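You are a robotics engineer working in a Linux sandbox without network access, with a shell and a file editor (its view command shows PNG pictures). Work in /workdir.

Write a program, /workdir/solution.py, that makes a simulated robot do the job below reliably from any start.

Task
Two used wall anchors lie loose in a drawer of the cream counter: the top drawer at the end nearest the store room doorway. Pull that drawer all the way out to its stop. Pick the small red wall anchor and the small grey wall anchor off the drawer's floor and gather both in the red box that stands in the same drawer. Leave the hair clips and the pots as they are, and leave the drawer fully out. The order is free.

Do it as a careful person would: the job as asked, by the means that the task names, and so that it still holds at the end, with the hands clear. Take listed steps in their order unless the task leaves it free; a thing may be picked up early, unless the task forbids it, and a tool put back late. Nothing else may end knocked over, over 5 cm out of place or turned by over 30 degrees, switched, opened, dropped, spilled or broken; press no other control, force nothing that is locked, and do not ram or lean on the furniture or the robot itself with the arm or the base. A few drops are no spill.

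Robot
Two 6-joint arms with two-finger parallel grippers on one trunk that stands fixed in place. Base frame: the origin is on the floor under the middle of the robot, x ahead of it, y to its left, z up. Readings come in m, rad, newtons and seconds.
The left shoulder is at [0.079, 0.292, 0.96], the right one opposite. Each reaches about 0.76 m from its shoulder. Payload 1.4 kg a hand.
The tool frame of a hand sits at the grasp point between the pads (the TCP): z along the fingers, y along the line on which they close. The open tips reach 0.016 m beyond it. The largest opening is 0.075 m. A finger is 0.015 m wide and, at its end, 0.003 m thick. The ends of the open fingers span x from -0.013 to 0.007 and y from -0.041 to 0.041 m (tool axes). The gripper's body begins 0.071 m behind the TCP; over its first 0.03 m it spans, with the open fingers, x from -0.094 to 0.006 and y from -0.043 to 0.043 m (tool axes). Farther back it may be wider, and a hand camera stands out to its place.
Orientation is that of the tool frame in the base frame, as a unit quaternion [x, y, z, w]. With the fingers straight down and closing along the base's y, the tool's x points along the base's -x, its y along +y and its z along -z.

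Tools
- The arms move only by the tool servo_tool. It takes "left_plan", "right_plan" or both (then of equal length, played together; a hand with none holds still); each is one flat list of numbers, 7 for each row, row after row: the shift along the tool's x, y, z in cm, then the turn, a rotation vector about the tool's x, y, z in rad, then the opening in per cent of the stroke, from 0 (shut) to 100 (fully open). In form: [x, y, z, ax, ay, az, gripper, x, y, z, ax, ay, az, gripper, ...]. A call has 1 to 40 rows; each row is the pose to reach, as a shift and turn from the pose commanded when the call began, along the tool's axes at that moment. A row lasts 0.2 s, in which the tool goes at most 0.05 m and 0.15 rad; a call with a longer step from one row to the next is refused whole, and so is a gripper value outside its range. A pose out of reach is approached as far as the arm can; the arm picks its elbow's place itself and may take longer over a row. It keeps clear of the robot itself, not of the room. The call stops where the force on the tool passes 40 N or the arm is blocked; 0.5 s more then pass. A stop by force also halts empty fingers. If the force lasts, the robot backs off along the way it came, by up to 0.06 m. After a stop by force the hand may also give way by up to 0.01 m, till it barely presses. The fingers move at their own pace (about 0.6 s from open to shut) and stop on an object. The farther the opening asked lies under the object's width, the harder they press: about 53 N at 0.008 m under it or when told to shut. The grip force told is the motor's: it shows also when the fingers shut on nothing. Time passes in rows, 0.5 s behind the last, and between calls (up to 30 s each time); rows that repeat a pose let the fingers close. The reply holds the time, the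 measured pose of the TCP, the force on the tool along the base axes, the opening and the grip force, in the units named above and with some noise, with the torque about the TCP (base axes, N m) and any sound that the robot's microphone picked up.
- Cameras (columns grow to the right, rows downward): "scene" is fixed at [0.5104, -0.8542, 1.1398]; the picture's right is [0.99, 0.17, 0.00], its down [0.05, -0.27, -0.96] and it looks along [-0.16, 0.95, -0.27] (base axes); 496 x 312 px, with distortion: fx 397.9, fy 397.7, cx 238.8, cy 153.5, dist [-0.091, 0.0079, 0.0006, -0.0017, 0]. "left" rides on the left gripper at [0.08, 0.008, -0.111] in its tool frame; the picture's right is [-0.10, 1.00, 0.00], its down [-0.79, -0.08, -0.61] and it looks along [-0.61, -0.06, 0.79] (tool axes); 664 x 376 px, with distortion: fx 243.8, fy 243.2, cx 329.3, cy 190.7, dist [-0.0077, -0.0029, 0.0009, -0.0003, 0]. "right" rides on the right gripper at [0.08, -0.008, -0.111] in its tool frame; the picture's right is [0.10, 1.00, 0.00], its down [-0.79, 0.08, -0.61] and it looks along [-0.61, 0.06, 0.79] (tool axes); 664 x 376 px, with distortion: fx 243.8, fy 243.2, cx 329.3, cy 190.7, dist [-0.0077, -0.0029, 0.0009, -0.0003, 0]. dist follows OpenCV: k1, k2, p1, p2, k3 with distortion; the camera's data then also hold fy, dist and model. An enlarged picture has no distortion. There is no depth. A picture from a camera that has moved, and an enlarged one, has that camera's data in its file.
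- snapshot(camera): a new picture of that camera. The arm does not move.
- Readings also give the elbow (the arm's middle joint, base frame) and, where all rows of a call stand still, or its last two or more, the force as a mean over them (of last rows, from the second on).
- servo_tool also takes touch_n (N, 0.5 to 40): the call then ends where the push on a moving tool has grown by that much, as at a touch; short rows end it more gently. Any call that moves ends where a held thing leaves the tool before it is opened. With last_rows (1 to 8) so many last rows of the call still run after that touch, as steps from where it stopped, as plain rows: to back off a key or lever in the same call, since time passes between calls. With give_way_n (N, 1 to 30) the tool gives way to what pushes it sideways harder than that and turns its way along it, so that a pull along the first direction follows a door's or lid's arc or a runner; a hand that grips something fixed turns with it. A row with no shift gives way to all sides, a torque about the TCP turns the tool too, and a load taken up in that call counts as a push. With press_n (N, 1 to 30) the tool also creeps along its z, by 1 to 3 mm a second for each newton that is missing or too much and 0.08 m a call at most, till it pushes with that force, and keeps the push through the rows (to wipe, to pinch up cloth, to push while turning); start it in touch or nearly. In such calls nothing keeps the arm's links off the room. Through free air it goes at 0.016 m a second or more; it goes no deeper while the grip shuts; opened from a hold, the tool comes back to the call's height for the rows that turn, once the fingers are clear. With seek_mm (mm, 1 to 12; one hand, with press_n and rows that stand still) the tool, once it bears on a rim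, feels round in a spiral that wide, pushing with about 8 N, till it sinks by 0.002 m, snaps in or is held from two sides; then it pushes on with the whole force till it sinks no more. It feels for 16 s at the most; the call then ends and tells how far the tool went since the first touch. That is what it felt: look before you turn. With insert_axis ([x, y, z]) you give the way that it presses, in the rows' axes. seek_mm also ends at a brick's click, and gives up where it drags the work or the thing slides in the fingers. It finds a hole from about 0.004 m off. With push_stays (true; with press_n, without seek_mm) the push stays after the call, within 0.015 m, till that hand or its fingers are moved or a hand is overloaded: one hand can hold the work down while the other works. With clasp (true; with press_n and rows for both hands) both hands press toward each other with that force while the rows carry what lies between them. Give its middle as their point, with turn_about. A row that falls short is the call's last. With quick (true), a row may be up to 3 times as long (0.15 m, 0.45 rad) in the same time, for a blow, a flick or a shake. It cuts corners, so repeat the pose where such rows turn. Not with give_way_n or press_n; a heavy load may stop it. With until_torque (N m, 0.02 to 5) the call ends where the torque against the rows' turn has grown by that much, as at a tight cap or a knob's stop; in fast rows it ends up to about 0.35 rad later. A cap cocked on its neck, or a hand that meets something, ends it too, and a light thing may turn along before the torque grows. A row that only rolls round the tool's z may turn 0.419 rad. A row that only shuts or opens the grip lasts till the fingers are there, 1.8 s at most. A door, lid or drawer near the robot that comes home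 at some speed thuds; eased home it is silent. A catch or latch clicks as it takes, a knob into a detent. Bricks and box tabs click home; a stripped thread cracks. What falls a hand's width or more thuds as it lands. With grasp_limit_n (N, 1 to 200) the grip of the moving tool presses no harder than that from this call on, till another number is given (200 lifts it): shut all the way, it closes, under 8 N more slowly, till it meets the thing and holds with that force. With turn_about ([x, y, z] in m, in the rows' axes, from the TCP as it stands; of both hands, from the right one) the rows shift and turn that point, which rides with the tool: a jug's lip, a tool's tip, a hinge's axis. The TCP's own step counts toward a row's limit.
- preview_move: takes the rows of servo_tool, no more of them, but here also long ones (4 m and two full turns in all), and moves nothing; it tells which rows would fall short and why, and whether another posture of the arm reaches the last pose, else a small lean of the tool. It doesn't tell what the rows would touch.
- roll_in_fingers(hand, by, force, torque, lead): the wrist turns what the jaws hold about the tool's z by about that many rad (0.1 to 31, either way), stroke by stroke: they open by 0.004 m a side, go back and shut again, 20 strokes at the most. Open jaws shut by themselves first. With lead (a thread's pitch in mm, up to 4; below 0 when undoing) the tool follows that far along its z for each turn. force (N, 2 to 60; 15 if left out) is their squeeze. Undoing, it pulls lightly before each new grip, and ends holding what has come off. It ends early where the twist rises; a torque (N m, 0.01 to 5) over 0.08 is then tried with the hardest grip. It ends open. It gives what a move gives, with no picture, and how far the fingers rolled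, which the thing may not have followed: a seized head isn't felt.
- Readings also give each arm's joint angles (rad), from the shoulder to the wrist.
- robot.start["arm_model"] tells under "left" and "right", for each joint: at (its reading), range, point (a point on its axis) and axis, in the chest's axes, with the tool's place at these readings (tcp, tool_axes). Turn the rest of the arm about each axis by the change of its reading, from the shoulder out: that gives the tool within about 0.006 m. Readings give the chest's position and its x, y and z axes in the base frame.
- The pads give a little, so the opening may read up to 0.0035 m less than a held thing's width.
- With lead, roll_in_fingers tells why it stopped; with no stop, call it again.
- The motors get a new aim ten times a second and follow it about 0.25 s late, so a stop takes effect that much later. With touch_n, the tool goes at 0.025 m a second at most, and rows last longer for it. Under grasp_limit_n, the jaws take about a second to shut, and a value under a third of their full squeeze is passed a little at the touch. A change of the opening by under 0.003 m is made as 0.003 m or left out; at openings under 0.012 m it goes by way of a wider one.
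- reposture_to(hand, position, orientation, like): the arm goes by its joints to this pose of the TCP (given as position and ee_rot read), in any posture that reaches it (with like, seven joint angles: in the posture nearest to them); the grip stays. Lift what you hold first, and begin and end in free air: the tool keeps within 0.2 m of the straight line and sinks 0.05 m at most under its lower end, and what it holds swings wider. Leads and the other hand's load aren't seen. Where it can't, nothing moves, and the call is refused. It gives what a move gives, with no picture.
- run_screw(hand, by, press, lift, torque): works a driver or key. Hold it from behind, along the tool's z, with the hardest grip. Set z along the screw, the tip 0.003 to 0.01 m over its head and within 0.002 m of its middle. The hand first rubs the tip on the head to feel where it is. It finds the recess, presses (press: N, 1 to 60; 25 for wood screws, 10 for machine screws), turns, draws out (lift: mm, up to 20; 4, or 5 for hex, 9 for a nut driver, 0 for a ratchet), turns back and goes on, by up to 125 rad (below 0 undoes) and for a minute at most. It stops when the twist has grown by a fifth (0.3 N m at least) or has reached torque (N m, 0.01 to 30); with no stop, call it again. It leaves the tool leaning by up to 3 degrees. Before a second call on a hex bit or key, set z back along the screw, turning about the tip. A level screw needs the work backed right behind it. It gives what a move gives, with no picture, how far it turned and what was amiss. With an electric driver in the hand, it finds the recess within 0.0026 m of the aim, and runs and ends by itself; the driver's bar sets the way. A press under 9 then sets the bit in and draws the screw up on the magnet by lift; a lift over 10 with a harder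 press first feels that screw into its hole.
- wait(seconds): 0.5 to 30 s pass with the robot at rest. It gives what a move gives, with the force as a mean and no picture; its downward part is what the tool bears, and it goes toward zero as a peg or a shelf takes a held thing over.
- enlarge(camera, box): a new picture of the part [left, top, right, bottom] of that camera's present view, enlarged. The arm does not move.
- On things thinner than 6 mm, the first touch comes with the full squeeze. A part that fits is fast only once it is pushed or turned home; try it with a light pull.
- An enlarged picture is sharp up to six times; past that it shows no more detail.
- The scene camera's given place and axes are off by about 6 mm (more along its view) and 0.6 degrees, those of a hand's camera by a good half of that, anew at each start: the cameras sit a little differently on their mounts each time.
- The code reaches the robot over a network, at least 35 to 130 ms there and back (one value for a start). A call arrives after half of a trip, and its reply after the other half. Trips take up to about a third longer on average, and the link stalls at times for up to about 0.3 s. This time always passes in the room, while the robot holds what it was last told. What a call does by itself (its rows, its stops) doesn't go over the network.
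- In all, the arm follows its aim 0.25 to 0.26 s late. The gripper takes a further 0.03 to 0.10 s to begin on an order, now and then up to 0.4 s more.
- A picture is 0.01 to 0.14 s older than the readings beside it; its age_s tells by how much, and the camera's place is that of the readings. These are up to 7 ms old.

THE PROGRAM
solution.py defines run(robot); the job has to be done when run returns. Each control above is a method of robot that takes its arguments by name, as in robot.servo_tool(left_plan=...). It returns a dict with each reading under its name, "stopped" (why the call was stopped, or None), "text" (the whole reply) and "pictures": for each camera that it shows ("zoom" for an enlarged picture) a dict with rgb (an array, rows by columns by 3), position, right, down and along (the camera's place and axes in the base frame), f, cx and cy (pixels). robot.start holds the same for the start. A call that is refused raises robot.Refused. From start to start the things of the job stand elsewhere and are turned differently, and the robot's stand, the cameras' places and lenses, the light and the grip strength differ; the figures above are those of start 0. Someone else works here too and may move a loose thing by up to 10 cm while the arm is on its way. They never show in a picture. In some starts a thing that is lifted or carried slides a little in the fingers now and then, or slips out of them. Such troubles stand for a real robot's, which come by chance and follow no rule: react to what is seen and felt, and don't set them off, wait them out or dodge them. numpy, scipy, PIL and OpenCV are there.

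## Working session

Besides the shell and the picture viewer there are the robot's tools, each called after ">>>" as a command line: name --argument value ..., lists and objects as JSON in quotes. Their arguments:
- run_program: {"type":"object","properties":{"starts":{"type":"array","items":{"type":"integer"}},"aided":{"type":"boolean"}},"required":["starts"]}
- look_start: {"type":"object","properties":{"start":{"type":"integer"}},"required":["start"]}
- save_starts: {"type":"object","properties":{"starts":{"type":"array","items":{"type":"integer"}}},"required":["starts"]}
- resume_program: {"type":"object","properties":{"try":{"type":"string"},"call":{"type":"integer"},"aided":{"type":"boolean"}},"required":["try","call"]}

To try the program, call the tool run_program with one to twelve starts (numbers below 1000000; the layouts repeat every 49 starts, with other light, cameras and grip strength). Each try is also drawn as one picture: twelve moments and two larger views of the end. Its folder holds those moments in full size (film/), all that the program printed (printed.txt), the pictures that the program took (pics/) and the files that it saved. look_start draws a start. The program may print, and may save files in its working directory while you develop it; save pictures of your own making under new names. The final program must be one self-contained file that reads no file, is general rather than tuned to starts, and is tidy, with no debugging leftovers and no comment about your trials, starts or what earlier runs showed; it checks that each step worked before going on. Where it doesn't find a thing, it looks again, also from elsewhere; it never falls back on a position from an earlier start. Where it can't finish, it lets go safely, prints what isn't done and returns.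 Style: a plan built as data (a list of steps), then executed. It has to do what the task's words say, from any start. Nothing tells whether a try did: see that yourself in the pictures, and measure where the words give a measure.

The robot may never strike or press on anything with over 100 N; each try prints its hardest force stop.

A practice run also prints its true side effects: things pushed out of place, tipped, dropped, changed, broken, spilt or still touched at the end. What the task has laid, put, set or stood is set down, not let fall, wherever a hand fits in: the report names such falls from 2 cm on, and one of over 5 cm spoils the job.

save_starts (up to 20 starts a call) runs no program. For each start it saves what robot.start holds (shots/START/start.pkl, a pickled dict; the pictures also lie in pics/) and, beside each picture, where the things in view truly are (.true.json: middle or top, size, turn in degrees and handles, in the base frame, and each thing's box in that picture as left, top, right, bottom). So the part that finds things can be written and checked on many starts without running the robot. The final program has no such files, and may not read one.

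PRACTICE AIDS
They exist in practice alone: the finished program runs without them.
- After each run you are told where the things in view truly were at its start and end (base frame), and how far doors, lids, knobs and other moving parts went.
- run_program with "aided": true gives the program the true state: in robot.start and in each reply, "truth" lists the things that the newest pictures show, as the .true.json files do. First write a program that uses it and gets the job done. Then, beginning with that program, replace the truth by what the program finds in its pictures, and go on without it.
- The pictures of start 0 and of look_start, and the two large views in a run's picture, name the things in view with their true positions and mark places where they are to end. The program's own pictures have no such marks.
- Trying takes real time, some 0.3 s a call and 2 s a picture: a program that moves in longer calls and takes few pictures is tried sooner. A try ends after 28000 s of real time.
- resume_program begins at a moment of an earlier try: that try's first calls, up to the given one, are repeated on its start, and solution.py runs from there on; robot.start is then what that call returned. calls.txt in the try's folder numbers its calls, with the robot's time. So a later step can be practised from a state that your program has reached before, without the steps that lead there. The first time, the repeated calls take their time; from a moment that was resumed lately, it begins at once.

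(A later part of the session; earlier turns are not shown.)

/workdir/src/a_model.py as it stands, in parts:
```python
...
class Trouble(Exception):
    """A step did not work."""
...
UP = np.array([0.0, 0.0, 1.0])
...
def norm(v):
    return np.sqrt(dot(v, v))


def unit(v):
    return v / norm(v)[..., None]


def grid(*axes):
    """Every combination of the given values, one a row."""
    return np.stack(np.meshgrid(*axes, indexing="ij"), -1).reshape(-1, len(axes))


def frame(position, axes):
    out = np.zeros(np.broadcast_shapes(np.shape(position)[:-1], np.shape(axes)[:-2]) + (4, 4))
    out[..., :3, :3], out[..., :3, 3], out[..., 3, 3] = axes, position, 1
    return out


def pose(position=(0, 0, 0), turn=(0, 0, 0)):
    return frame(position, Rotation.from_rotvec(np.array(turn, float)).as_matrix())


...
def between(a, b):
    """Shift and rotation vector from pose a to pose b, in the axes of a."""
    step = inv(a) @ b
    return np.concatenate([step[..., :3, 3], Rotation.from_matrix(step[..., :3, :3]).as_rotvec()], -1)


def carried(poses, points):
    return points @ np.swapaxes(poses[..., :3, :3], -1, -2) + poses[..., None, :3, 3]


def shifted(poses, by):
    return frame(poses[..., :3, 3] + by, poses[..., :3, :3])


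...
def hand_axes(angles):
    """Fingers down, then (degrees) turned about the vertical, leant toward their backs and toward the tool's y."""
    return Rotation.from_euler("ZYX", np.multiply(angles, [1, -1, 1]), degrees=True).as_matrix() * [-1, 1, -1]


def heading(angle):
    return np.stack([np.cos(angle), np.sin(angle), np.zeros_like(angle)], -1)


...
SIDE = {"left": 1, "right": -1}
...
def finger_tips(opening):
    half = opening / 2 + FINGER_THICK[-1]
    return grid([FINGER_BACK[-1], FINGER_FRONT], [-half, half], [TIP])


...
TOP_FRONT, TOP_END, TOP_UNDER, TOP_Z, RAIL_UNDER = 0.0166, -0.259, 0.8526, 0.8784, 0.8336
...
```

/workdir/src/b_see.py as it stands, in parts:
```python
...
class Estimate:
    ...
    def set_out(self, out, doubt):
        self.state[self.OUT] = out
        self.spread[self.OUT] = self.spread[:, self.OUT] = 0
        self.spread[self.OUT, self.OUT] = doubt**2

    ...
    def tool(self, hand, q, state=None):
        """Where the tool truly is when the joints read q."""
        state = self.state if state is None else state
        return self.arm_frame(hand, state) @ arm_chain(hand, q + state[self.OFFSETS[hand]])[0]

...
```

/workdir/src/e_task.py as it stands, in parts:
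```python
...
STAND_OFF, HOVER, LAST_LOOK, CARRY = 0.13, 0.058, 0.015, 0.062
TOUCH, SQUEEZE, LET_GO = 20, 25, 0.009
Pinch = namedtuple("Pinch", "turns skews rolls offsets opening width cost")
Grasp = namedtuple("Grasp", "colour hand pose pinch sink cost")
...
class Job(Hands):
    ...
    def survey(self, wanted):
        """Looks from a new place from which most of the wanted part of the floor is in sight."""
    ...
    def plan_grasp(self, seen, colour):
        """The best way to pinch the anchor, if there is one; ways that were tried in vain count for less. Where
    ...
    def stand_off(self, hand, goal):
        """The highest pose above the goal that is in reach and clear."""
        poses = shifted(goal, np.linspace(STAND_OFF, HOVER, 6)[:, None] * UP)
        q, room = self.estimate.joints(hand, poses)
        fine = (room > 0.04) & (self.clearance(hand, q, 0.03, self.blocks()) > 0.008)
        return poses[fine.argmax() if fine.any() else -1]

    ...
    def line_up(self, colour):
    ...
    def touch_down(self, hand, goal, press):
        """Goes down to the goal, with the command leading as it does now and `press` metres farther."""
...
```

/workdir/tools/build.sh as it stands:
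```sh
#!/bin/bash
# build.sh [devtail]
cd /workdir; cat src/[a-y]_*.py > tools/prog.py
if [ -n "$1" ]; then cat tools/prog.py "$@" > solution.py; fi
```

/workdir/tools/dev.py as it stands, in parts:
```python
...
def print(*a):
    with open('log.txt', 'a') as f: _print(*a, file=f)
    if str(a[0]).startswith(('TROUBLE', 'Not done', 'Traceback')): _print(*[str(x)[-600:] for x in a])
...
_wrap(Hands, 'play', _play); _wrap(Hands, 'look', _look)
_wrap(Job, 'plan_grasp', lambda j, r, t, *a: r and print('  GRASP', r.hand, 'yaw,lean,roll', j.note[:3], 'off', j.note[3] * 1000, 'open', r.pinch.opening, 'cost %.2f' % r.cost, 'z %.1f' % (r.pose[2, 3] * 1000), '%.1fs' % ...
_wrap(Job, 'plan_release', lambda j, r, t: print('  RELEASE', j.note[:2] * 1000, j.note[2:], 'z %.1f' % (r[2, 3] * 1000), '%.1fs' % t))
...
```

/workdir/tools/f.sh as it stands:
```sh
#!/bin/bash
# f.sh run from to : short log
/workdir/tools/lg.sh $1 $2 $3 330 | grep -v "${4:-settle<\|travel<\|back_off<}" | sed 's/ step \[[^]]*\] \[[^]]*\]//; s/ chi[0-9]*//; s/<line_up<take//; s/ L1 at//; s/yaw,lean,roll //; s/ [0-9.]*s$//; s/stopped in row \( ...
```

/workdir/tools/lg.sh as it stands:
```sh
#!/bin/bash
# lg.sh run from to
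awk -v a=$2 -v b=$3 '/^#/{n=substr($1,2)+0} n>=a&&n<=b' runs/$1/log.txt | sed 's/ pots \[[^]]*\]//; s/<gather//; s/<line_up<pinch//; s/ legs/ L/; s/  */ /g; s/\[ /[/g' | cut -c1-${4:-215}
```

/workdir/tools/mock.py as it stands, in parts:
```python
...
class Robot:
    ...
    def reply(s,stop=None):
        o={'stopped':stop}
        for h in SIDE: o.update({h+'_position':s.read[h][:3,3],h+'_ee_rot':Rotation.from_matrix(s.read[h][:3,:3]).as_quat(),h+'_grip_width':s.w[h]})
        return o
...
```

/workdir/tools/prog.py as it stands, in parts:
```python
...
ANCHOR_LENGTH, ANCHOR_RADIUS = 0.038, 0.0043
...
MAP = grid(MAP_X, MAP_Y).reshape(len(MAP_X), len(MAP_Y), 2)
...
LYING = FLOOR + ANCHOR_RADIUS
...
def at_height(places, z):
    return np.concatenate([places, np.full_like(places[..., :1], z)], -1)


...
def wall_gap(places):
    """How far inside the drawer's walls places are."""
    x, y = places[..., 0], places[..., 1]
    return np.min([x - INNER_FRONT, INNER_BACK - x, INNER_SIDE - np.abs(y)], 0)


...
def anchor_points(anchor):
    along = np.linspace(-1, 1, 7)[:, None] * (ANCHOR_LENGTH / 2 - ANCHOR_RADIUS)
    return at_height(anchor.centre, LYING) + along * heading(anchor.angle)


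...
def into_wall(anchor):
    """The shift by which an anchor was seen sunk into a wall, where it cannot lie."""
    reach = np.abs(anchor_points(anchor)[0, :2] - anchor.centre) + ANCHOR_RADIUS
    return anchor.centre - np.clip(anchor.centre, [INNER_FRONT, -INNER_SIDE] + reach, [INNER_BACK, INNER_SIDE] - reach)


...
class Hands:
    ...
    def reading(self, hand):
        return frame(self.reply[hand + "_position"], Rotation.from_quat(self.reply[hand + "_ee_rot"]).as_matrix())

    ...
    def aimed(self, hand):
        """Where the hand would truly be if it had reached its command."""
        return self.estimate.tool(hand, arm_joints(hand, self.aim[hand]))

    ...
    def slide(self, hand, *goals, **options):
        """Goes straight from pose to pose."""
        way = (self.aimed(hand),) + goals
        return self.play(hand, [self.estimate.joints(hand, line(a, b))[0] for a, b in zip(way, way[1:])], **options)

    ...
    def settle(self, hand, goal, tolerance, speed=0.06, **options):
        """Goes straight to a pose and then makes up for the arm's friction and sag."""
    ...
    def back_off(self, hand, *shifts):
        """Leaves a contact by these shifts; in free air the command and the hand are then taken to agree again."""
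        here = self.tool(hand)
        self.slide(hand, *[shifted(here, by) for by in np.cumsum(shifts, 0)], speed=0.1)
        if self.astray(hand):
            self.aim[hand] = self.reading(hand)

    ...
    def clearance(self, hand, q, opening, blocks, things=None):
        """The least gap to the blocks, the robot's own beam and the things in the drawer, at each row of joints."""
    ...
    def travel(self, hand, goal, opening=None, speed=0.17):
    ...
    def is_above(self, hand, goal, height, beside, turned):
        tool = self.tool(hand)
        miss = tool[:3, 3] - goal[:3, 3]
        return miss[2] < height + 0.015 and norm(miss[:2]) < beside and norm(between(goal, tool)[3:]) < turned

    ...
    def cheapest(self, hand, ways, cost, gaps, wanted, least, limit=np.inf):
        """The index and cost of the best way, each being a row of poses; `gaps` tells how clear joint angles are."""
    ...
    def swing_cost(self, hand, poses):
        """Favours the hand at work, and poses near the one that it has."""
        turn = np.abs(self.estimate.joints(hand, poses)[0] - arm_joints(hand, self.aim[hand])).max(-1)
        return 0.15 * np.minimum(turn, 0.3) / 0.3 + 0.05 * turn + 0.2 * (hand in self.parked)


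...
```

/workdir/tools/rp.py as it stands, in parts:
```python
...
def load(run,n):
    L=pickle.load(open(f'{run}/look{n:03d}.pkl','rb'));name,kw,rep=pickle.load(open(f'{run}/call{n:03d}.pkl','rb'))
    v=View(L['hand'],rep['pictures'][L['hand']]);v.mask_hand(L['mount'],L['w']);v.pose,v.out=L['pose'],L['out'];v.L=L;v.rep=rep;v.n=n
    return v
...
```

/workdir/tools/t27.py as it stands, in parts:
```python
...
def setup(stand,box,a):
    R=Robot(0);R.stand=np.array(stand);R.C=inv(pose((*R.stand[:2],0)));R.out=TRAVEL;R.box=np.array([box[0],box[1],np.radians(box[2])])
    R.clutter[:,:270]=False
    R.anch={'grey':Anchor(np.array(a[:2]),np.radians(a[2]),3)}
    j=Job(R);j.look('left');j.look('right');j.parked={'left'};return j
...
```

View /workdir/runs/020_start4913/pics/077_right.png

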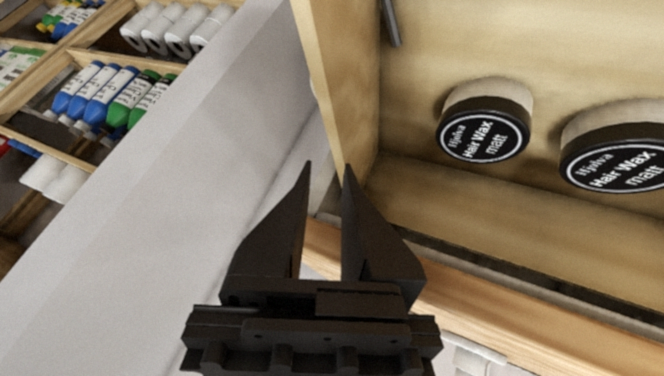

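```bash
cd /workdir; python - <<'E'
import json,glob
for f in glob.glob('shots/0/pics/*true.json')[:1]+glob.glob('shots/13/pics/*true.json')[:1]:
    d=json.load(open(f))
    print(f, str(d)[:300])
import pickle
for r in sorted(glob.glob('runs/*_start13'))[-1:]:
    print(r)
    for p in sorted(glob.glob(r+'/call*.pkl')):
        n,k,rep=pickle.load(open(p,'rb'))
        T=[t for t in rep.get('truth',[]) if 'anchor' in t['name'] or 'spent' in t['name']]
        if len(T)==2: print(T); break
E
tools/f.sh 020_start4913 140 200 | cut -c1-200 | head -70
```

```text
shots/0/pics/000_scene.true.json {'time_s': 0.0, 'things': [{'name': 'grooming counter far right top drawer', 'centre': [0.809, 0.05, 0.729], 'handles': [[0.595, 0.05, 0.771]], 'moves': 'slides', 'axis': [-1.0, 0.0, 0.0], 'now': 0.0, 'shut_open': [0.0, 0.39], 'box': [343, 161, 391, 311]}, {'name': 'hair brush', 'centre': [0.71, 0.2
shots/13/pics/000_scene.true.json {'time_s': 0.0, 'things': [{'name': 'grooming counter far right top drawer', 'centre': [0.809, 0.05, 0.729], 'handles': [[0.595, 0.05, 0.771]], 'moves': 'slides', 'axis': [-1.0, 0.0, 0.0], 'now': 0.0, 'shut_open': [0.0, 0.39], 'box': [82, 127, 228, 291]}]}
runs/015_start13
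[{'name': 'wall anchor', 'centre': [0.639, -0.004, 0.7], 'size': [0.038, 0.008, 0.009], 'yaw': -123.0, 'tilt': 30, 'foot_top_z': [0.695, 0.706]}, {'name': 'spent battery box', 'centre': [0.555, -0.096, 0.719], 'size': [0.1, 0.08, 0.045], 'yaw': 104.0, 'tilt': 0, 'foot_top_z': [0.696, 0.741]}]
#143 LOOK l True 39/40 out 387.8 box(236 -144 y99) grey(335 -208 y174 n3)
#144 t520 l touch_down<take [330.3 -190.9 720.6] lag [5.4 9.2 -0.8] 1.0d F [1.9 0.1 0.2] w 20.1 FORCE row 6
#145 t522 l touch_down<take [330.5 -192.7 720.4] lag [8. 10. 11.2] 0.8d F [-0.9 1.6 2.6] w 20.1 
TROUBLE the fingers did not reach the drawer's floor
#148 LOOK l True 239/249 out 387.4 box(236 -144 y99) grey(335 -208 y174 n3)
 GRASP right [190. 20. 8.] off -5.0 open 0.028 cost 8.31 z 715.5
#151 LOOK r True 151/163 out 386.9 box(236 -144 y99) grey(335 -208 y174 n3)
#155 LOOK r True 100/141 out 386.7 box(289 -147 y101) grey(335 -208 y174 n3)
#160 LOOK r True 73/94 out 386.7 box(289 -147 y101) grey(335 -208 y174 n3)
#161 t598 r touch_down<take [351.5 -210.5 740.7] lag [33.2 -6.1 55.5] 6.2d F [-6.7 -5.2 21.2] w 28.5 
#162 t600 r touch_down<take [353.6 -209.8 736.9] lag [62.8 -6.3 83.2] 10.5d F [-2.9 -7.8 32.4] w 28.5 
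TROUBLE the fingers did not reach the drawer's floor
 GRASP right [190. 20. 8.] off -5.0 open 0.028 cost 8.62 z 715.5
TROUBLE the right hand was stopped: FORCE row 19
 GRASP right [190. 20. 8.] off -5.0 open 0.028 cost 8.55 z 715.5
#168 LOOK r True 94/121 out 386.7 box(349 -147 y101) grey(335 -208 y174 n3)
#175 LOOK r True 69/93 out 386.7 grey(335 -208 y174 n3)
TROUBLE the right hand was stopped: FORCE row 19
#179 LOOK r True 254/278 out 388.1 box(168 -154 y83) grey(333 -206 y179 n4)
 GRASP right [150. 45. -24.] off 0.0 open 0.02 cost 10.70 z 715.0
#181 LOOK r True 155/173 out 388.0 box(168 -154 y83) grey(333 -206 y179 n4)
#183 LOOK r True 97/127 out 387.9 box(168 -154 y83) grey(334 -204 y175 n5)
#189 LOOK r True 61/65 out 387.9 box(168 -154 y83) grey(334 -204 y175 n5)
#190 t710 r touch_down<take [327.9 -189.4 716.1] lag [4.9 8.3 15.7] 1.9d F [-5.7 -3.1 2.7] w 20.1 
#191 t712 r grip<take [328.3 -190.1 716.3] lag [5.3 7.6 15.9] 1.7d F [-5.1 -2.5 3.1] w 14.9 
#192 t714 r grip<take [327. -191.4 713.1] lag [4. 6.3 12.7] 1.2d F [-3.6 -2.1 1.3] w 0.0 
#193 t717 r grip<take [327.6 -186.8 715. ] lag [4.7 10.9 14.7] 1.8d F [-0.3 0. -0.4] w 20.1 
TROUBLE the fingers missed the anchor
#196 LOOK r True 280/313 out 388.4 box(168 -154 y83) grey(329 -206 y5 n1)
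#198 LOOK r True 148/163 out 388.5 box(168 -154 y83) grey(328 -206 y4 n2)
 GRASP right [180. 20. 8.] off -5.0 open 0.028 cost 8.80 z 715.5
#200 LOOK r True 148/163 out 388.4 box(168 -154 y83) grey(328 -206 y4 n2)
```

```bash
cd /workdir; python - <<'E'
import pickle,glob,collections
C=collections.Counter()
for r in sorted(glob.glob('runs/01[5689]*')):
    seq=collections.defaultdict(list)
    for p in sorted(glob.glob(r+'/call*.pkl')):
        if __import__('os').path.getsize(p)>3e6: pass
        n,k,rep=pickle.load(open(p,'rb'))
        for t in rep.get('truth',[]):
            if 'anchor' in t['name']:
                key=(t['name'],tuple(t['size']))
                v=(t['tilt'],tuple(t['foot_top_z']))
                if not seq[key] or seq[key][-1]!=v: seq[key].append(v)
    print(r[5:],{k:[(a,round(1000*b[0]),round(1000*b[1])) for a,b in v][:7] for k,v in seq.items()})
    if len(C)>14: break
    C[r]+=1
E
```

```text
015_start13 {('wall anchor', (0.038, 0.008, 0.009)): [(30, 695, 706), (52, 695, 708), (54, 756, 768), (62, 752, 766), (30, 695, 706), (61, 755, 770), (30, 695, 706)]}
015_start16 {('wall anchor', (0.038, 0.008, 0.009)): [(30, 695, 706), (30, 752, 765), (31, 754, 766), (30, 695, 706), (30, 757, 769), (30, 695, 706), (30, 723, 735)]}
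015_start7 {('wall anchor', (0.038, 0.008, 0.009)): [(30, 695, 706), (33, 695, 706), (33, 752, 765), (34, 756, 770), (30, 695, 706), (34, 756, 770), (30, 695, 706)]}
016_start1002 {('wall anchor', (0.038, 0.008, 0.009)): [(30, 695, 706), (30, 749, 762), (30, 695, 706), (40, 758, 771), (30, 695, 706), (40, 758, 771), (30, 695, 706)]}
016_start1003 {('wall anchor', (0.038, 0.008, 0.009)): [(30, 695, 706), (31, 755, 767), (30, 695, 706), (23, 767, 784), (30, 695, 706), (23, 767, 784), (22, 765, 782)]}
016_start1005 {('wall anchor', (0.038, 0.008, 0.009)): [(30, 695, 706), (32, 753, 764), (30, 695, 706), (31, 759, 770), (30, 695, 706), (31, 759, 770), (30, 695, 706)]}
016_start1006 {('wall anchor', (0.038, 0.008, 0.009)): [(30, 695, 706), (28, 695, 706), (30, 695, 706), (29, 754, 766), (30, 695, 706), (38, 770, 782), (30, 695, 706)]}
016_start1007 {('wall anchor', (0.038, 0.008, 0.009)): [(30, 695, 706), (30, 748, 761), (30, 695, 706), (30, 754, 770), (30, 695, 706), (30, 754, 770), (30, 695, 706)]}
016_start1008 {('wall anchor', (0.038, 0.008, 0.009)): [(30, 695, 706), (29, 750, 763), (23, 770, 788), (30, 695, 706), (22, 765, 783), (30, 695, 706), (22, 761, 779)]}
016_start1009 {('wall anchor', (0.038, 0.008, 0.009)): [(30, 695, 706), (30, 754, 767), (30, 695, 706), (31, 760, 776), (30, 695, 706), (31, 760, 776), (30, 695, 706)]}
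016_start1010 {('wall anchor', (0.038, 0.008, 0.009)): [(30, 695, 706), (31, 751, 764), (31, 755, 770), (30, 695, 706), (31, 751, 765), (30, 695, 706), (31, 751, 766)]}
016_start1011 {('wall anchor', (0.038, 0.008, 0.009)): [(30, 695, 706), (31, 749, 762), (30, 695, 706), (30, 765, 777), (30, 695, 706), (30, 765, 777), (30, 695, 706)]}
016_start1012 {('wall anchor', (0.038, 0.008, 0.009)): [(30, 695, 706), (31, 752, 764), (30, 695, 706), (20, 766, 778), (30, 695, 706), (20, 766, 778), (30, 695, 706)]}
016_start1013 {('wall anchor', (0.038, 0.008, 0.009)): [(30, 695, 706), (31, 751, 764), (30, 695, 706), (21, 759, 774), (30, 695, 706), (21, 759, 774), (30, 695, 706)]}
016_start1014 {('wall anchor', (0.038, 0.008, 0.009)): [(30, 695, 706), (31, 749, 762), (30, 695, 706), (30, 763, 779), (30, 695, 706), (30, 763, 779), (30, 695, 706)]}
018_start1027 {('wall anchor', (0.038, 0.008, 0.009)): [(30, 695, 706), (32, 752, 764), (32, 756, 774), (32, 754, 772), (31, 721, 739), (31, 716, 734), (31, 700, 718)]}
```

```bash
cd /workdir; tools/f.sh 020_start4913 144 179 'NOTHING' | cut -c1-190
```

```text
#144 t520 l touch_down<take [330.3 -190.9 720.6] lag [5.4 9.2 -0.8] 1.0d F [1.9 0.1 0.2] w 20.1 FORCE row 6
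#145 t522 l touch_down<take [330.5 -192.7 720.4] lag [8. 10. 11.2] 0.8d F [-0.9 1.6 2.6] w 20.1 
#146 t524 l back_off<take [332.2 -184.5 765.7] lag [1.7 8.2 -12.7] 1.7d F [2.5 -1.5 -3.1] w 20.1 
TROUBLE the fingers did not reach the drawer's floor
#147 t532 l travel<survey<look_over L2 at [240.9 118.9 923.4] lag [0.9 -1.1 3.4] 0.9d F [8.7 -3.5 2.2] w 0.0 
#148 LOOK l True 239/249 out 387.4 box(236 -144 y99) grey(335 -208 y174 n3)
 GRASP right [190. 20. 8.] off -5.0 open 0.028 cost 8.31 z 715.5
#149 t549 l travel<park<close_in [-7.6 374.7 1031.8] lag [4.3 4.8 1.8] 1.1d F [2.4 -0.1 1.6] w 0.0 
#150 t556 r travel<close_in L2 at [319.6 -208.8 848.9] lag [-5.1 0.8 3.4] 0.7d F [-6.6 -0.5 0. ] w 27.9 
#151 LOOK r True 151/163 out 386.9 box(236 -144 y99) grey(335 -208 y174 n3)
#152 t564 r travel<close_in L2 at [337.1 -207. 814.5] lag [12.8 2.6 41. ] 4.2d F [-5.9 -1.4 12.7] w 27.9 
#153 t569 r travel<close_in L2 at [310.3 -213. 740.6] lag [-14. -3.4 -32.9] 3.6d F [-2.6 -1.8 1.8] w 27.9 
#154 t578 r travel<close_in L3 at [325.1 -210.1 773.5] lag [0.8 -0.5 -0. ] 0.1d F [-1.5 -2.2 1.5] w 27.9 
#155 LOOK r True 100/141 out 386.7 box(289 -147 y101) grey(335 -208 y174 n3)
#156 t584 r settle<close_in [322.7 -211.9 770.2] lag [-1.4 -2.3 -3.3] 0.5d F [-3.9 -2.3 1.3] w 28.2 
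#157 t587 r settle<close_in [325.8 -211.9 740.3] lag [1.7 -2.3 9.8] 0.5d F [-1.1 -1. 5.5] w 27.9 
#158 t589 r settle<close_in [325.8 -211.5 739.9] lag [3.2 -3.9 17.7] 0.5d F [-2.1 -2.9 9.7] w 28.2 
#159 t591 r settle<close_in [326.9 -211.2 739.6] lag [5.7 -5.2 24.1] 0.6d F [-2.2 -3.3 11.7] w 28.2 
#160 LOOK r True 73/94 out 386.7 box(289 -147 y101) grey(335 -208 y174 n3)
#161 t598 r touch_down<take [351.5 -210.5 740.7] lag [33.2 -6.1 55.5] 6.2d F [-6.7 -5.2 21.2] w 28.5 
#162 t600 r touch_down<take [353.6 -209.8 736.9] lag [62.8 -6.3 83.2] 10.5d F [-2.9 -7.8 32.4] w 28.5 
#163 t604 r back_off<take [342.6 -212.9 775.4] lag [-11. -3.1 -19.5] 2.6d F [2.1 0.3 -3. ] w 27.9 
TROUBLE the fingers did not reach the drawer's floor
 GRASP right [190. 20. 8.] off -5.0 open 0.028 cost 8.62 z 715.5
#164 t618 r travel<close_in L3 at [339.1 -206.2 815.4] lag [14.4 3.4 41.9] 4.0d F [-5.8 -1.6 10.7] w 27.9 
#165 t623 r travel<close_in L2 at [364.4 -209. 813.1] lag [39.6 0.6 39.6] 8.8d F [-4.3 -2.8 18.1] w 27.9 
#166 t628 r travel<close_in L2 at [347.7 -212.6 802. ] lag [-5.3 -1.4 -15.9] 1.5d F [-0.7 -0.2 1.8] w 27.9 FORCE row 19
TROUBLE the right hand was stopped: FORCE row 19
 GRASP right [190. 20. 8.] off -5.0 open 0.028 cost 8.55 z 715.5
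#167 t639 r travel<close_in L2 at [317.9 -212.1 762.3] lag [-6.8 -2.5 -11.2] 1.5d F [-0.1 -0.6 1.3] w 27.9 
#168 LOOK r True 94/121 out 386.7 box(349 -147 y101) grey(335 -208 y174 n3)
#169 t644 r settle<close_in [317.9 -213. 762.3] lag [-6.8 -3.4 -11.2] 1.5d F [0.1 -0.5 2.1] w 28.2 
#170 t646 r settle<close_in [318.8 -212.7 765. ] lag [-11.7 -6.1 -18. ] 2.2d F [-5.4 -2.5 0.6] w 28.2 
#171 t648 r settle<close_in [321.3 -212.5 769.1] lag [-14.3 -8.5 -19.4] 3.0d F [-5.9 -2.8 1.4] w 28.2 
#172 t652 r settle<close_in [327.4 -212.9 740. ] lag [2.6 -3.3 9.5] 1.5d F [0.5 -1.3 10.5] w 27.9 
#173 t654 r settle<close_in [327.8 -212.5 739.8] lag [5.3 -5.8 17.3] 1.5d F [1.1 -1.4 14.7] w 28.2 
#174 t655 r settle<close_in [333.2 -211.7 740.1] lag [13.3 -7.4 24.5] 2.7d F [0.7 -4.1 16.6] w 28.2 
#175 LOOK r True 69/93 out 386.7 grey(335 -208 y174 n3)
#176 t665 r travel<survey<search L2 at [231. -217.2 785.8] lag [-52.7 -43.8 -68.6] 20.1d F [3.1 -0.3 -1.7] w 15.2 FORCE row 19
TROUBLE the right hand was stopped: FORCE row 19
#177 t669 r travel<survey<search [138. -137.4 860.5] lag [-32. -17.4 -59.5] 18.9d F [2.3 1.7 -1.1] w 0.0 
#178 t672 r travel<survey<search [169.3 -120.6 921.3] lag [-0.7 -0.6 1.3] 0.5d F [2.4 2.2 -0.2] w 0.0 
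#179 LOOK r True 254/278 out 388.1 box(168 -154 y83) grey(333 -206 y179 n4)
 GRASP right [150. 45. -24.] off 0.0 open 0.02 cost 10.70 z 715.0
```

```bash
cd /workdir; cp -r src src_v5; python - <<'E'
import sys;sys.path.insert(0,'tools'); from ed import sub
sub('e','''Grasp = namedtuple("Grasp", "colour hand pose pinch sink cost")
''','''Grasp = namedtuple("Grasp", "colour hand pose pinch sink drag cost")
''')
sub('e','''END_TO_END._replace(opening=0.053, cost=2.8)]
''','''END_TO_END._replace(opening=0.053, cost=2.8)]
SHUT = Pinch(np.arange(0, 360, 15), None, np.arange(-30, 31, 5), [-0.003, 0, 0.003], 0, 0, 2)
DRAGS, DRAG_PRESS = (0.03, 0.045, 0.06), 0.018
''')
sub('e','''        """The best way to pinch the anchor, if there is one; ways that were tried in vain count for less. Where
        nothing else is left, a finger may brush what is beside the anchor."""
''','''        """The best way to pinch the anchor, if there is one; ways that were tried in vain count for less."""
''')
sub('e','''                                    0.008, -0.004, best.cost if best else np.inf)
            if k is not None:
                best = Grasp(colour, hand, shifted(poses[k], at_height(into_wall(seen), 0)), pinch, sink[k], cost)
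                self.note = self.tries[k]  # DEV
        return best
''','''                                    0.008, 0.001, best.cost if best else np.inf)
            if k is not None:
                best = Grasp(colour, hand, shifted(poses[k], at_height(into_wall(seen), 0)), pinch, sink[k], None, cost)
                self.note = self.tries[k]  # DEV
        drag = self.way_out(anchor, things)
        for hand in SIDE if drag is not None else ():
            poses, cost = self.drag_poses(anchor, drag)
            ways = np.stack([shifted(poses, by) for by in (0.005 * unit(drag), drag, HOVER * rise(drag))], 1)
            cost += self.swing_cost(hand, ways[:, 2])
            for tried in self.tried:
                cost += 0.6 * (tried.hand == hand) * np.exp(-(norm(between(tried.pose, poses)[:, 3:]) / 0.4) ** 2)
            k, cost = self.cheapest(hand, ways, cost, lambda q: self.clearance(hand, q, 0, blocks, things),
                                    0.006, 0.003, best.cost if best else np.inf)
            if k is not None:
                best = Grasp(colour, hand, poses[k], SHUT, 0, drag, cost)
                self.note = self.tries[k]  # DEV
        return best

    def way_out(self, anchor, things):
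        """The shift that takes the anchor over bare floor to where it has most room, if there is one."""
        tries = grid(DRAGS, np.radians(np.arange(0, 360, 15)))
        shifts = tries[:, :1] * heading(tries[:, 1])
        paths = anchor_points(anchor) + shifts[:, None, None] * np.linspace(0.25, 1, 6)[:, None, None]
        walls, apart = wall_gap(paths).min(-1), things(paths).min(-1)
        roof = self.estimate.out + TOP_FRONT - paths[:, -1, :, 0].mean(-1)
        merit = np.minimum(walls[:, -1] / 0.025, 2) + np.minimum(apart[:, -1] / 0.03, 1) + np.minimum(roof / 0.06, 2)
        merit -= 5 * tries[:, 0] + 20 * np.maximum(shifts[:, 0], 0)
        merit[np.minimum(walls, apart).min(1) < ANCHOR_RADIUS + 0.001] = -np.inf
        return shifts[merit.argmax()] if np.isfinite(merit.max()) else None

    def drag_poses(self, anchor, drag):
        """Poses with the shut fingertips on top of the anchor, and their costs."""
        turn, lean, roll, off = grid(SHUT.turns, np.arange(0, 21, 5), SHUT.rolls, SHUT.offsets).T
        axes = hand_axes(np.c_[turn, lean, roll])
        tips = finger_tips(0) @ np.swapaxes(axes, 1, 2)
        top = at_height(anchor.centre - [self.estimate.out, 0], LYING + ANCHOR_RADIUS)
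        poses = frame(top + off[:, None] * unit(drag) - np.c_[tips.mean(1)[:, :2], tips[..., 2].min(1)], axes)
        askew = np.arccos(-axes[..., 0] @ unit(drag) / norm(axes[:, :2, 0]) * 0.9999)
        cost = SHUT.cost + 0.5 * np.sin(askew) ** 2 + ((lean - 5) / 15) ** 2 + (roll / 30) ** 2 + 100 * (off + 0.003)
        self.tries = np.c_[turn, lean, roll, off]  # DEV
        return poses, cost
''')
sub('e','''class Job(Hands):
''','''def rise(drag):
    """The way up from a grasp; where the anchor is to be dragged, it keeps off what the anchor lies against."""
    return UP if drag is None else UP + 0.25 * unit(drag)


class Job(Hands):
''')
sub('e','''    def stand_off(self, hand, goal):
        """The highest pose above the goal that is in reach and clear."""
        poses = shifted(goal, np.linspace(STAND_OFF, HOVER, 6)[:, None] * UP)
''','''    def stand_off(self, hand, hover):
        """The highest pose above this one that is in reach and clear."""
        poses = shifted(hover, np.linspace(STAND_OFF - HOVER, 0, 6)[:, None] * UP)
''')
sub('e','''            if height == STAND_OFF:
                self.travel(hand, self.stand_off(hand, goal), opening)
            elif height == HOVER and not self.is_above(hand, goal, HOVER, 0.012, 0.15):
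                self.travel(hand, shifted(goal, HOVER * UP), opening, speed=0.12)
            else:
                self.settle(hand, shifted(goal, HOVER * UP), 0.007, opening=opening)
            if height == LAST_LOOK:
                self.settle(hand, shifted(goal, LAST_LOOK * UP), 0.003, touch_n=TOUCH)
''','''            hover = shifted(goal, HOVER * rise(grasp.drag))
            if height == STAND_OFF:
                self.travel(hand, self.stand_off(hand, hover), opening)
            elif height == HOVER and not self.is_above(hand, hover, 0, 0.012, 0.15):
                self.travel(hand, hover, opening, speed=0.12)
            else:
                self.settle(hand, hover, 0.007, opening=opening)
            if height == LAST_LOOK:
                self.settle(hand, shifted(goal, LAST_LOOK * rise(grasp.drag)), 0.003, touch_n=TOUCH)
''')
sub('e','''            self.slide(hand, shifted(self.aimed(hand), miss - press * UP), touch_n=TOUCH)
''','''            self.slide(hand, shifted(self.aimed(hand), miss - press), touch_n=TOUCH)
''')
sub('e','''with the command leading as it does now and `press` metres farther."""''','''with the command leading as it does now and by the shift `press` more."""''')
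sub('e','''miss - press), touch_n''','''miss + press), touch_n''')
sub('e','''self.touch_down(hand, goal, 0.001)''','''self.touch_down(hand, goal, -0.001 * UP)''')
sub('e','''    def take(self, colour):
        grasp = self.line_up(colour)
        hand, contents = grasp.hand, self.contents
        self.tried.append(grasp)
        if self.touch_down(hand, grasp.pose, 0.005 + grasp.sink) > 0.005:
''','''    def drag_clear(self, grasp):
        """Draws the anchor into the open under the shut fingertips, and looks where it has got to."""
        hand, anchor = grasp.hand, self.contents.anchors[grasp.colour]
        self.tried.append(grasp)
        if self.touch_down(hand, grasp.pose, -DRAG_PRESS * rise(grasp.drag)) < 0.005:
            for _ in range(2):
                miss = grasp.pose[:3, 3] + grasp.drag - self.tool(hand)[:3, 3]
                self.slide(hand, shifted(self.aimed(hand), miss * [1, 1, 0]), speed=0.025)
        self.back_off(hand, HOVER * UP)
        self.contents.anchors[grasp.colour] = None
        self.survey(norm(MAP - anchor.centre - grasp.drag[:2] / 2) < 0.06)

    def take(self, colour):
        for _ in range(4):
            grasp = self.line_up(colour)
            if grasp.drag is None:
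                break
            self.drag_clear(grasp)
        else:
            raise Trouble("the anchor does not come into the open")
        hand, contents = grasp.hand, self.contents
        self.tried.append(grasp)
        if self.touch_down(hand, grasp.pose, -(0.005 + grasp.sink) * UP) > 0.005:
''')
E
cat > tools/t32.py <<'E'
from t27 import *
CASES=[([.595,.05,0],(.24,-.146,104),(.332,-.202,18)),([.595,.05,0],(.24,-.146,104),(.332,-.208,0)),([.595,.05,0],(.211,-.098,0),(.278,-.196,176)),([.595,.05,0],(.123,-.128,105),(.267,-.197,5)),([.595,.05,0],(.156,-.077,29),(.215,-.2,175)),([.595,.05,0],(.187,-.076,180),(.211,-.188,166))]
for st,b,a in CASES:
    j=setup(st,b,a);an=j.contents.anchors['grey']
    g=j.plan_grasp(an,'grey')
    if g and g.drag is not None:
        print('     drag',g.drag*1000,'tip',(carried(g.pose,finger_tips(0))[:,:3]+[.39,0,0]).ravel()*1000)
        j.tried=[];g=j.plan_grasp(an._replace(centre=an.centre+g.drag[:2]),'grey')
E
sed -i 's/if k is not None:XX//' src/e_task.py; tools/build.sh; cd tools; export OMP_NUM_THREADS=1; cd ..; python tools/t32.py
```

```text
  grasp [ 332. -202.] 18 right [ 90.   0. -10.] -3.0 0 cost 2.79 4.8s
     drag [ 0. 45.  0.] tip [ 335.  -199.5  705.6  329.  -199.5  704.6  335.  -210.5  705.6  329.  -210.5  704.6]
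  grasp [ 332. -157.] 18 right [-10.  25.  -4.] 0.0 0.028 cost 0.90 1.9s
  grasp [ 332. -208.] 0 right [ 90.   0. -10.] 3.0 0 cost 3.39 4.9s
     drag [ 0. 45.  0.] tip [ 335.  -199.5  705.6  329.  -199.5  704.6  335.  -210.5  705.6  329.  -210.5  704.6]
  grasp [ 332. -163.] 0 right [ 0. 25. -4.] 0.0 0.028 cost 0.69 1.8s
  grasp [ 278. -196.] 176 right [90.  0.  5.] -3.0 0 cost 2.37 4.9s
     drag [ 0. 30.  0.] tip [ 281.  -193.5  704.6  275.  -193.5  705.1  281.  -204.5  704.6  275.  -204.5  705.1]
  grasp [ 278. -166.] 176 right [180.  10.  -8.] 4.999999999999999 0.028 cost 0.80 1.8s
  grasp [ 267. -197.] 5 right [90.  0.  0.] -3.0 0 cost 2.34 5.0s
     drag [ 0. 45.  0.] tip [ 270.  -194.5  704.6  264.  -194.5  704.6  270.  -205.5  704.6  264.  -205.5  704.6]
  grasp [ 267. -152.] 5 right [ 0. 10.  0.] 0.0 0.028 cost 0.19 1.8s
  grasp [ 215. -200.] 175 right [90.  0.  0.] -3.0 0 cost 2.34 6.8s
     drag [ 0. 45.  0.] tip [ 218.  -197.5  704.6  212.  -197.5  704.6  218.  -208.5  704.6  212.  -208.5  704.6]
  grasp [ 215. -155.] 175 right [180.  10.  -4.] 0.0 0.028 cost 0.28 1.8s
  grasp [ 211. -188.] 166 right [90.  5.  0.] -3.0 0 cost 2.23 3.3s
     drag [ 0. 30.  0.] tip [ 214.  -185.5  705.6  208.  -185.5  705.6  214.  -196.5  704.6  208.  -196.5  704.6]
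  grasp [ 211. -158.] 166 right [190.  10.  -4.] 0.0 0.028 cost 0.52 1.7s
```

```bash
cd /workdir; grep -n "drag" src/e_task.py | head -50; ls -la solution.py
```

```text
8:Grasp = namedtuple("Grasp", "colour hand pose pinch sink drag cost")
20:def rise(drag):
21:    """The way up from a grasp; where the anchor is to be dragged, it keeps off what the anchor lies against."""
22:    return UP if drag is None else UP + 0.25 * unit(drag)
227:        drag = self.way_out(anchor, things)
228:        for hand in SIDE if drag is not None else ():
229:            poses, cost = self.drag_poses(anchor, drag)
230:            ways = np.stack([shifted(poses, by) for by in (0.005 * unit(drag), drag, HOVER * rise(drag))], 1)
237:                best = Grasp(colour, hand, poses[k], SHUT, 0, drag, cost)
253:    def drag_poses(self, anchor, drag):
259:        poses = frame(top + off[:, None] * unit(drag) - np.c_[tips.mean(1)[:, :2], tips[..., 2].min(1)], axes)
260:        askew = np.arccos(-axes[..., 0] @ unit(drag) / norm(axes[:, :2, 0]) * 0.9999)
283:            hover = shifted(goal, HOVER * rise(grasp.drag))
291:                self.settle(hand, shifted(goal, LAST_LOOK * rise(grasp.drag)), 0.003, touch_n=TOUCH)
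338:    def drag_clear(self, grasp):
342:        if self.touch_down(hand, grasp.pose, -DRAG_PRESS * rise(grasp.drag)) < 0.005:
344:                miss = grasp.pose[:3, 3] + grasp.drag - self.tool(hand)[:3, 3]
348:        self.survey(norm(MAP - anchor.centre - grasp.drag[:2] / 2) < 0.06)
353:            if grasp.drag is None:
355:            self.drag_clear(grasp)
-rw-r--r-- 1 agent agent 85613 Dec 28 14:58 solution.py
```

```bash
cd /workdir; python - <<'E'
import sys;sys.path.insert(0,'tools'); from ed import sub
sub('e','''grid(SHUT.turns, np.arange(0, 21, 5), SHUT.rolls''','''grid(SHUT.turns, [4, 8, 14, 20], SHUT.rolls''')
sub('e','''((lean - 5) / 15) ** 2''','''((lean - 4) / 12) ** 2''')
sub('e','''            if self.tool(hand)[2, 3] < goal[2, 3] + 0.003:
                break
        return self.tool(hand)[2, 3] - goal[2, 3]
''','''            above = self.tool(hand)[2, 3] - goal[2, 3]
            if not 0.003 < above < 0.014:
                break
        return above
''')
sub('e','''self.estimate.set_out(self.estimate.out, 0.003)
        self.survey''','''self.estimate.doubt_drawer()
        self.survey''')
sub('b','''    def robot_frame(self, state=None):
''','''    def doubt_drawer(self):
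        """Allows for the drawer having been pushed."""
        self.spread[self.OUT, self.OUT] += 0.025**2

    def robot_frame(self, state=None):
''')
sub('d','''            if self.reply["stopped"]:
                way''','''            if self.reply["stopped"] or norm(between(batch[-1], self.reading(hand))[:3]) > 0.035:
                self.estimate.doubt_drawer()
            if self.reply["stopped"]:
                way''')
E
python - <<'E'
import re
p='/workdir/tools/dev.py';s=open(p).read()
s=s.replace("'cost %.2f' % r.cost,","'cost %.2f' % r.cost, '' if r.drag is None else r.drag * 1000,")
open(p,'w').write(s)
E
tools/build.sh tools/dev.py; export OMP_NUM_THREADS=1; python tools/t32.py
```

```text
  grasp [ 332. -202.] 18 right [ 90.   4. -10.] 3.0 0 cost 3.35 4.8s
     drag [ 0. 45.  0.] tip [ 335.  -193.5  706.4  329.  -193.5  705.4  335.  -204.5  705.6  329.  -204.5  704.6]
  grasp [ 332. -157.] 18 right [-10.  25.  -4.] 0.0 0.028 cost 0.90 1.8s
  grasp [ 332. -208.] 0 right [ 45.   4. -30.] 3.0 0 cost 4.19 5.0s
     drag [ 0. 45.  0.] tip [ 337.6 -203.   708.4  334.1 -199.2  705.4  329.9 -210.8  707.6  326.4 -207.   704.6]
  grasp [ 332. -163.] 0 right [ 0. 25. -4.] 0.0 0.028 cost 0.69 1.7s
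  grasp [ 278. -196.] 176 right [90.  4.  0.] -3.0 0 cost 2.49 4.8s
     drag [ 0. 30.  0.] tip [ 281.  -193.5  705.4  275.  -193.5  705.4  281.  -204.5  704.6  275.  -204.5  704.6]
  grasp [ 278. -166.] 176 right [180.  10.  -8.] 4.999999999999999 0.028 cost 0.80 1.8s
  grasp [ 267. -197.] 5 right [90.  4.  0.] 0.0 0 cost 2.53 5.1s
     drag [ 0. 45.  0.] tip [ 270.  -191.5  705.4  264.  -191.5  705.4  270.  -202.5  704.6  264.  -202.5  704.6]
  grasp [ 267. -152.] 5 right [ 0. 10.  0.] 0.0 0.028 cost 0.19 1.8s
  grasp [ 215. -200.] 175 right [90.  4.  0.] 3.0 0 cost 2.83 6.6s
     drag [ 0. 45.  0.] tip [ 218.  -191.5  705.4  212.  -191.5  705.4  218.  -202.5  704.6  212.  -202.5  704.6]
  grasp [ 215. -155.] 175 right [180.  10.  -4.] 0.0 0.028 cost 0.28 1.7s
  grasp [ 211. -188.] 166 right [90.  4.  0.] -3.0 0 cost 2.23 3.2s
     drag [ 0. 30.  0.] tip [ 214.  -185.5  705.4  208.  -185.5  705.4  214.  -196.5  704.6  208.  -196.5  704.6]
  grasp [ 211. -158.] 166 right [190.  10.  -4.] 0.0 0.028 cost 0.52 1.7s
```

```bash
cd /workdir; python - <<'E'
import sys;sys.path.insert(0,'tools'); from ed import sub
sub('e','''[4, 8, 14, 20], SHUT.rolls''','''[-15, -8, -3, 5, 15], SHUT.rolls''')
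sub('e','''((lean - 4) / 12) ** 2''','''((lean + 3) / 15) ** 2''')
E
tools/build.sh tools/dev.py; export OMP_NUM_THREADS=1; python tools/t32.py
```

```text
  grasp [ 332. -202.] 18 right [ 90.  -3. -15.] -3.0 0 cost 2.48 4.4s
     drag [ 0. 45.  0.] tip [ 334.9 -199.5  706.2  329.1 -199.5  704.6  334.9 -210.5  706.7  329.1 -210.5  705.2]
  grasp [ 332. -157.] 18 right [-10.  25.  -4.] 0.0 0.028 cost 0.90 1.7s
  grasp [ 332. -208.] 0 right [ 90.  -3. -15.] 3.0 0 cost 3.08 4.5s
     drag [ 0. 45.  0.] tip [ 334.9 -199.5  706.2  329.1 -199.5  704.6  334.9 -210.5  706.7  329.1 -210.5  705.2]
  grasp [ 332. -163.] 0 right [ 0. 25. -4.] 0.0 0.028 cost 0.69 1.7s
  grasp [ 278. -196.] 176 right [90. -3.  5.] -3.0 0 cost 2.26 4.7s
     drag [ 0. 30.  0.] tip [ 281.  -193.5  704.6  275.  -193.5  705.1  281.  -204.5  705.2  275.  -204.5  705.7]
  grasp [ 278. -166.] 176 right [180.  10.  -8.] 4.999999999999999 0.028 cost 0.80 1.8s
  grasp [ 267. -197.] 5 right [90. -3.  0.] -3.0 0 cost 2.23 5.0s
     drag [ 0. 45.  0.] tip [ 270.  -194.5  704.6  264.  -194.5  704.6  270.  -205.5  705.2  264.  -205.5  705.2]
  grasp [ 267. -152.] 5 right [ 0. 10.  0.] 0.0 0.028 cost 0.19 1.8s
  grasp [ 215. -200.] 175 right [90. -3.  0.] -3.0 0 cost 2.23 6.6s
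     drag [ 0. 45.  0.] tip [ 218.  -197.5  704.6  212.  -197.5  704.6  218.  -208.5  705.2  212.  -208.5  705.2]
  grasp [ 215. -155.] 175 right [180.  10.  -4.] 0.0 0.028 cost 0.28 1.7s
  grasp [ 211. -188.] 166 right [90.  5.  0.] -3.0 0 cost 2.51 3.3s
     drag [ 0. 30.  0.] tip [ 214.  -185.5  705.6  208.  -185.5  705.6  214.  -196.5  704.6  208.  -196.5  704.6]
  grasp [ 211. -158.] 166 right [190.  10.  -4.] 0.0 0.028 cost 0.52 1.7s
```

>>> run_program --starts '[13,1,7]' --aided true

```text
start 13: the program ran to its end; ended at 585 s after 174 calls; force stops 0; side effects: none; picture: runs/021_start13/film.png
truly, at the start (base frame, m): grooming counter far right top drawer middle [0.809, 0.05, 0.729], slid to 0.0 (shut 0.0, open 0.39)
truly, at the end (base frame, m): grooming counter far right top drawer middle [0.424, 0.05, 0.729], slid to 0.3851 (shut 0.0, open 0.39); wall anchor middle [0.445, -0.085, 0.703], turned -167.0 degrees; spent battery box middle [0.449, -0.096, 0.719], turned 104.0 degrees; wall anchor middle [0.455, -0.104, 0.703], turned 10.0 degrees
truly, parts that move: grooming counter far right top drawer slides from 0 (shut) to 390 (open) mm: 0 at the start, 0 to 390 on the way, 385.1 at the end; grooming counter far right second drawer slides from 0 (shut) to 390 (open) mm: 0 at the start, 0 to 0 on the way, 0 at the end; pink toothbrush button slides from 0 (shut) to 3 (open) mm: -0 at the start, -0 to -0 on the way, -0 at the end; hair dryer switch slides from 0 (shut) to 28 (open) mm: -0 at the start, -0 to -0 on the way, -0 at the end; blue toothbrush button slides from 0 (shut) to 3 (open) mm: -0 at the start, -0 to -0 on the way, -0 at the end

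start 1: the program ran to its end; ended at 377 s after 111 calls; force stops 0; side effects: none; picture: runs/021_start1/film.png
truly, at the start (base frame, m): grooming counter far right top drawer middle [0.859, 0.1, 0.729], slid to 0.0 (shut 0.0, open 0.39); hair brush middle [0.76, 0.312, 0.895], turned -88.0 degrees
truly, at the end (base frame, m): grooming counter far right top drawer middle [0.47, 0.1, 0.729], slid to 0.3893 (shut 0.0, open 0.39); wall anchor middle [0.438, 0.012, 0.703], turned -87.0 degrees; spent battery box middle [0.456, 0.011, 0.719], turned 2.0 degrees; wall anchor middle [0.449, -0.01, 0.703], turned 9.0 degrees; hair clip middle [0.399, 0.263, 0.699], turned -90.0 degrees; hair clip middle [0.43, 0.265, 0.699], turned -91.0 degrees; hair clip middle [0.459, 0.265, 0.699], turned -91.0 degrees; hair clip middle [0.399, 0.188, 0.699], turned -87.0 degrees
truly, parts that move: grooming counter far right top drawer slides from 0 (shut) to 390 (open) mm: 0 at the start, 0 to 390 on the way, 389.3 at the end; grooming counter far right second drawer slides from 0 (shut) to 390 (open) mm: 0 at the start, 0 to 0 on the way, 0 at the end; pink toothbrush button slides from 0 (shut) to 3 (open) mm: -0 at the start, -0 to -0 on the way, -0 at the end
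TROUBLE put the grey anchor in the box - something holds up the right hand

start 7: the program ran to its end; ended at 302 s after 90 calls; force stops 0; side effects: none; picture: runs/021_start7/film.png
truly, at the start (base frame, m): grooming counter far right top drawer middle [0.809, 0.05, 0.729], slid to 0.0 (shut 0.0, open 0.39); hair brush middle [0.71, 0.262, 0.895], turned -88.0 degrees
truly, at the end (base frame, m): grooming counter far right top drawer middle [0.42, 0.05, 0.729], slid to 0.3897 (shut 0.0, open 0.39); wall anchor middle [0.324, -0.066, 0.703], turned 89.0 degrees; spent battery box middle [0.328, -0.078, 0.719], turned 105.0 degrees; wall anchor middle [0.338, -0.091, 0.703], turned -94.0 degrees; hair clip middle [0.295, 0.118, 0.699], turned -90.0 degrees
truly, parts that move: grooming counter far right top drawer slides from 0 (shut) to 390 (open) mm: 0 at the start, 0 to 390 on the way, 389.7 at the end; grooming counter far right second drawer slides from 0 (shut) to 390 (open) mm: 0 at the start, 0 to 0 on the way, 0 at the end; pink toothbrush button slides from 0 (shut) to 3 (open) mm: -0 at the start, -0 to -0 on the way, -0 at the end
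```

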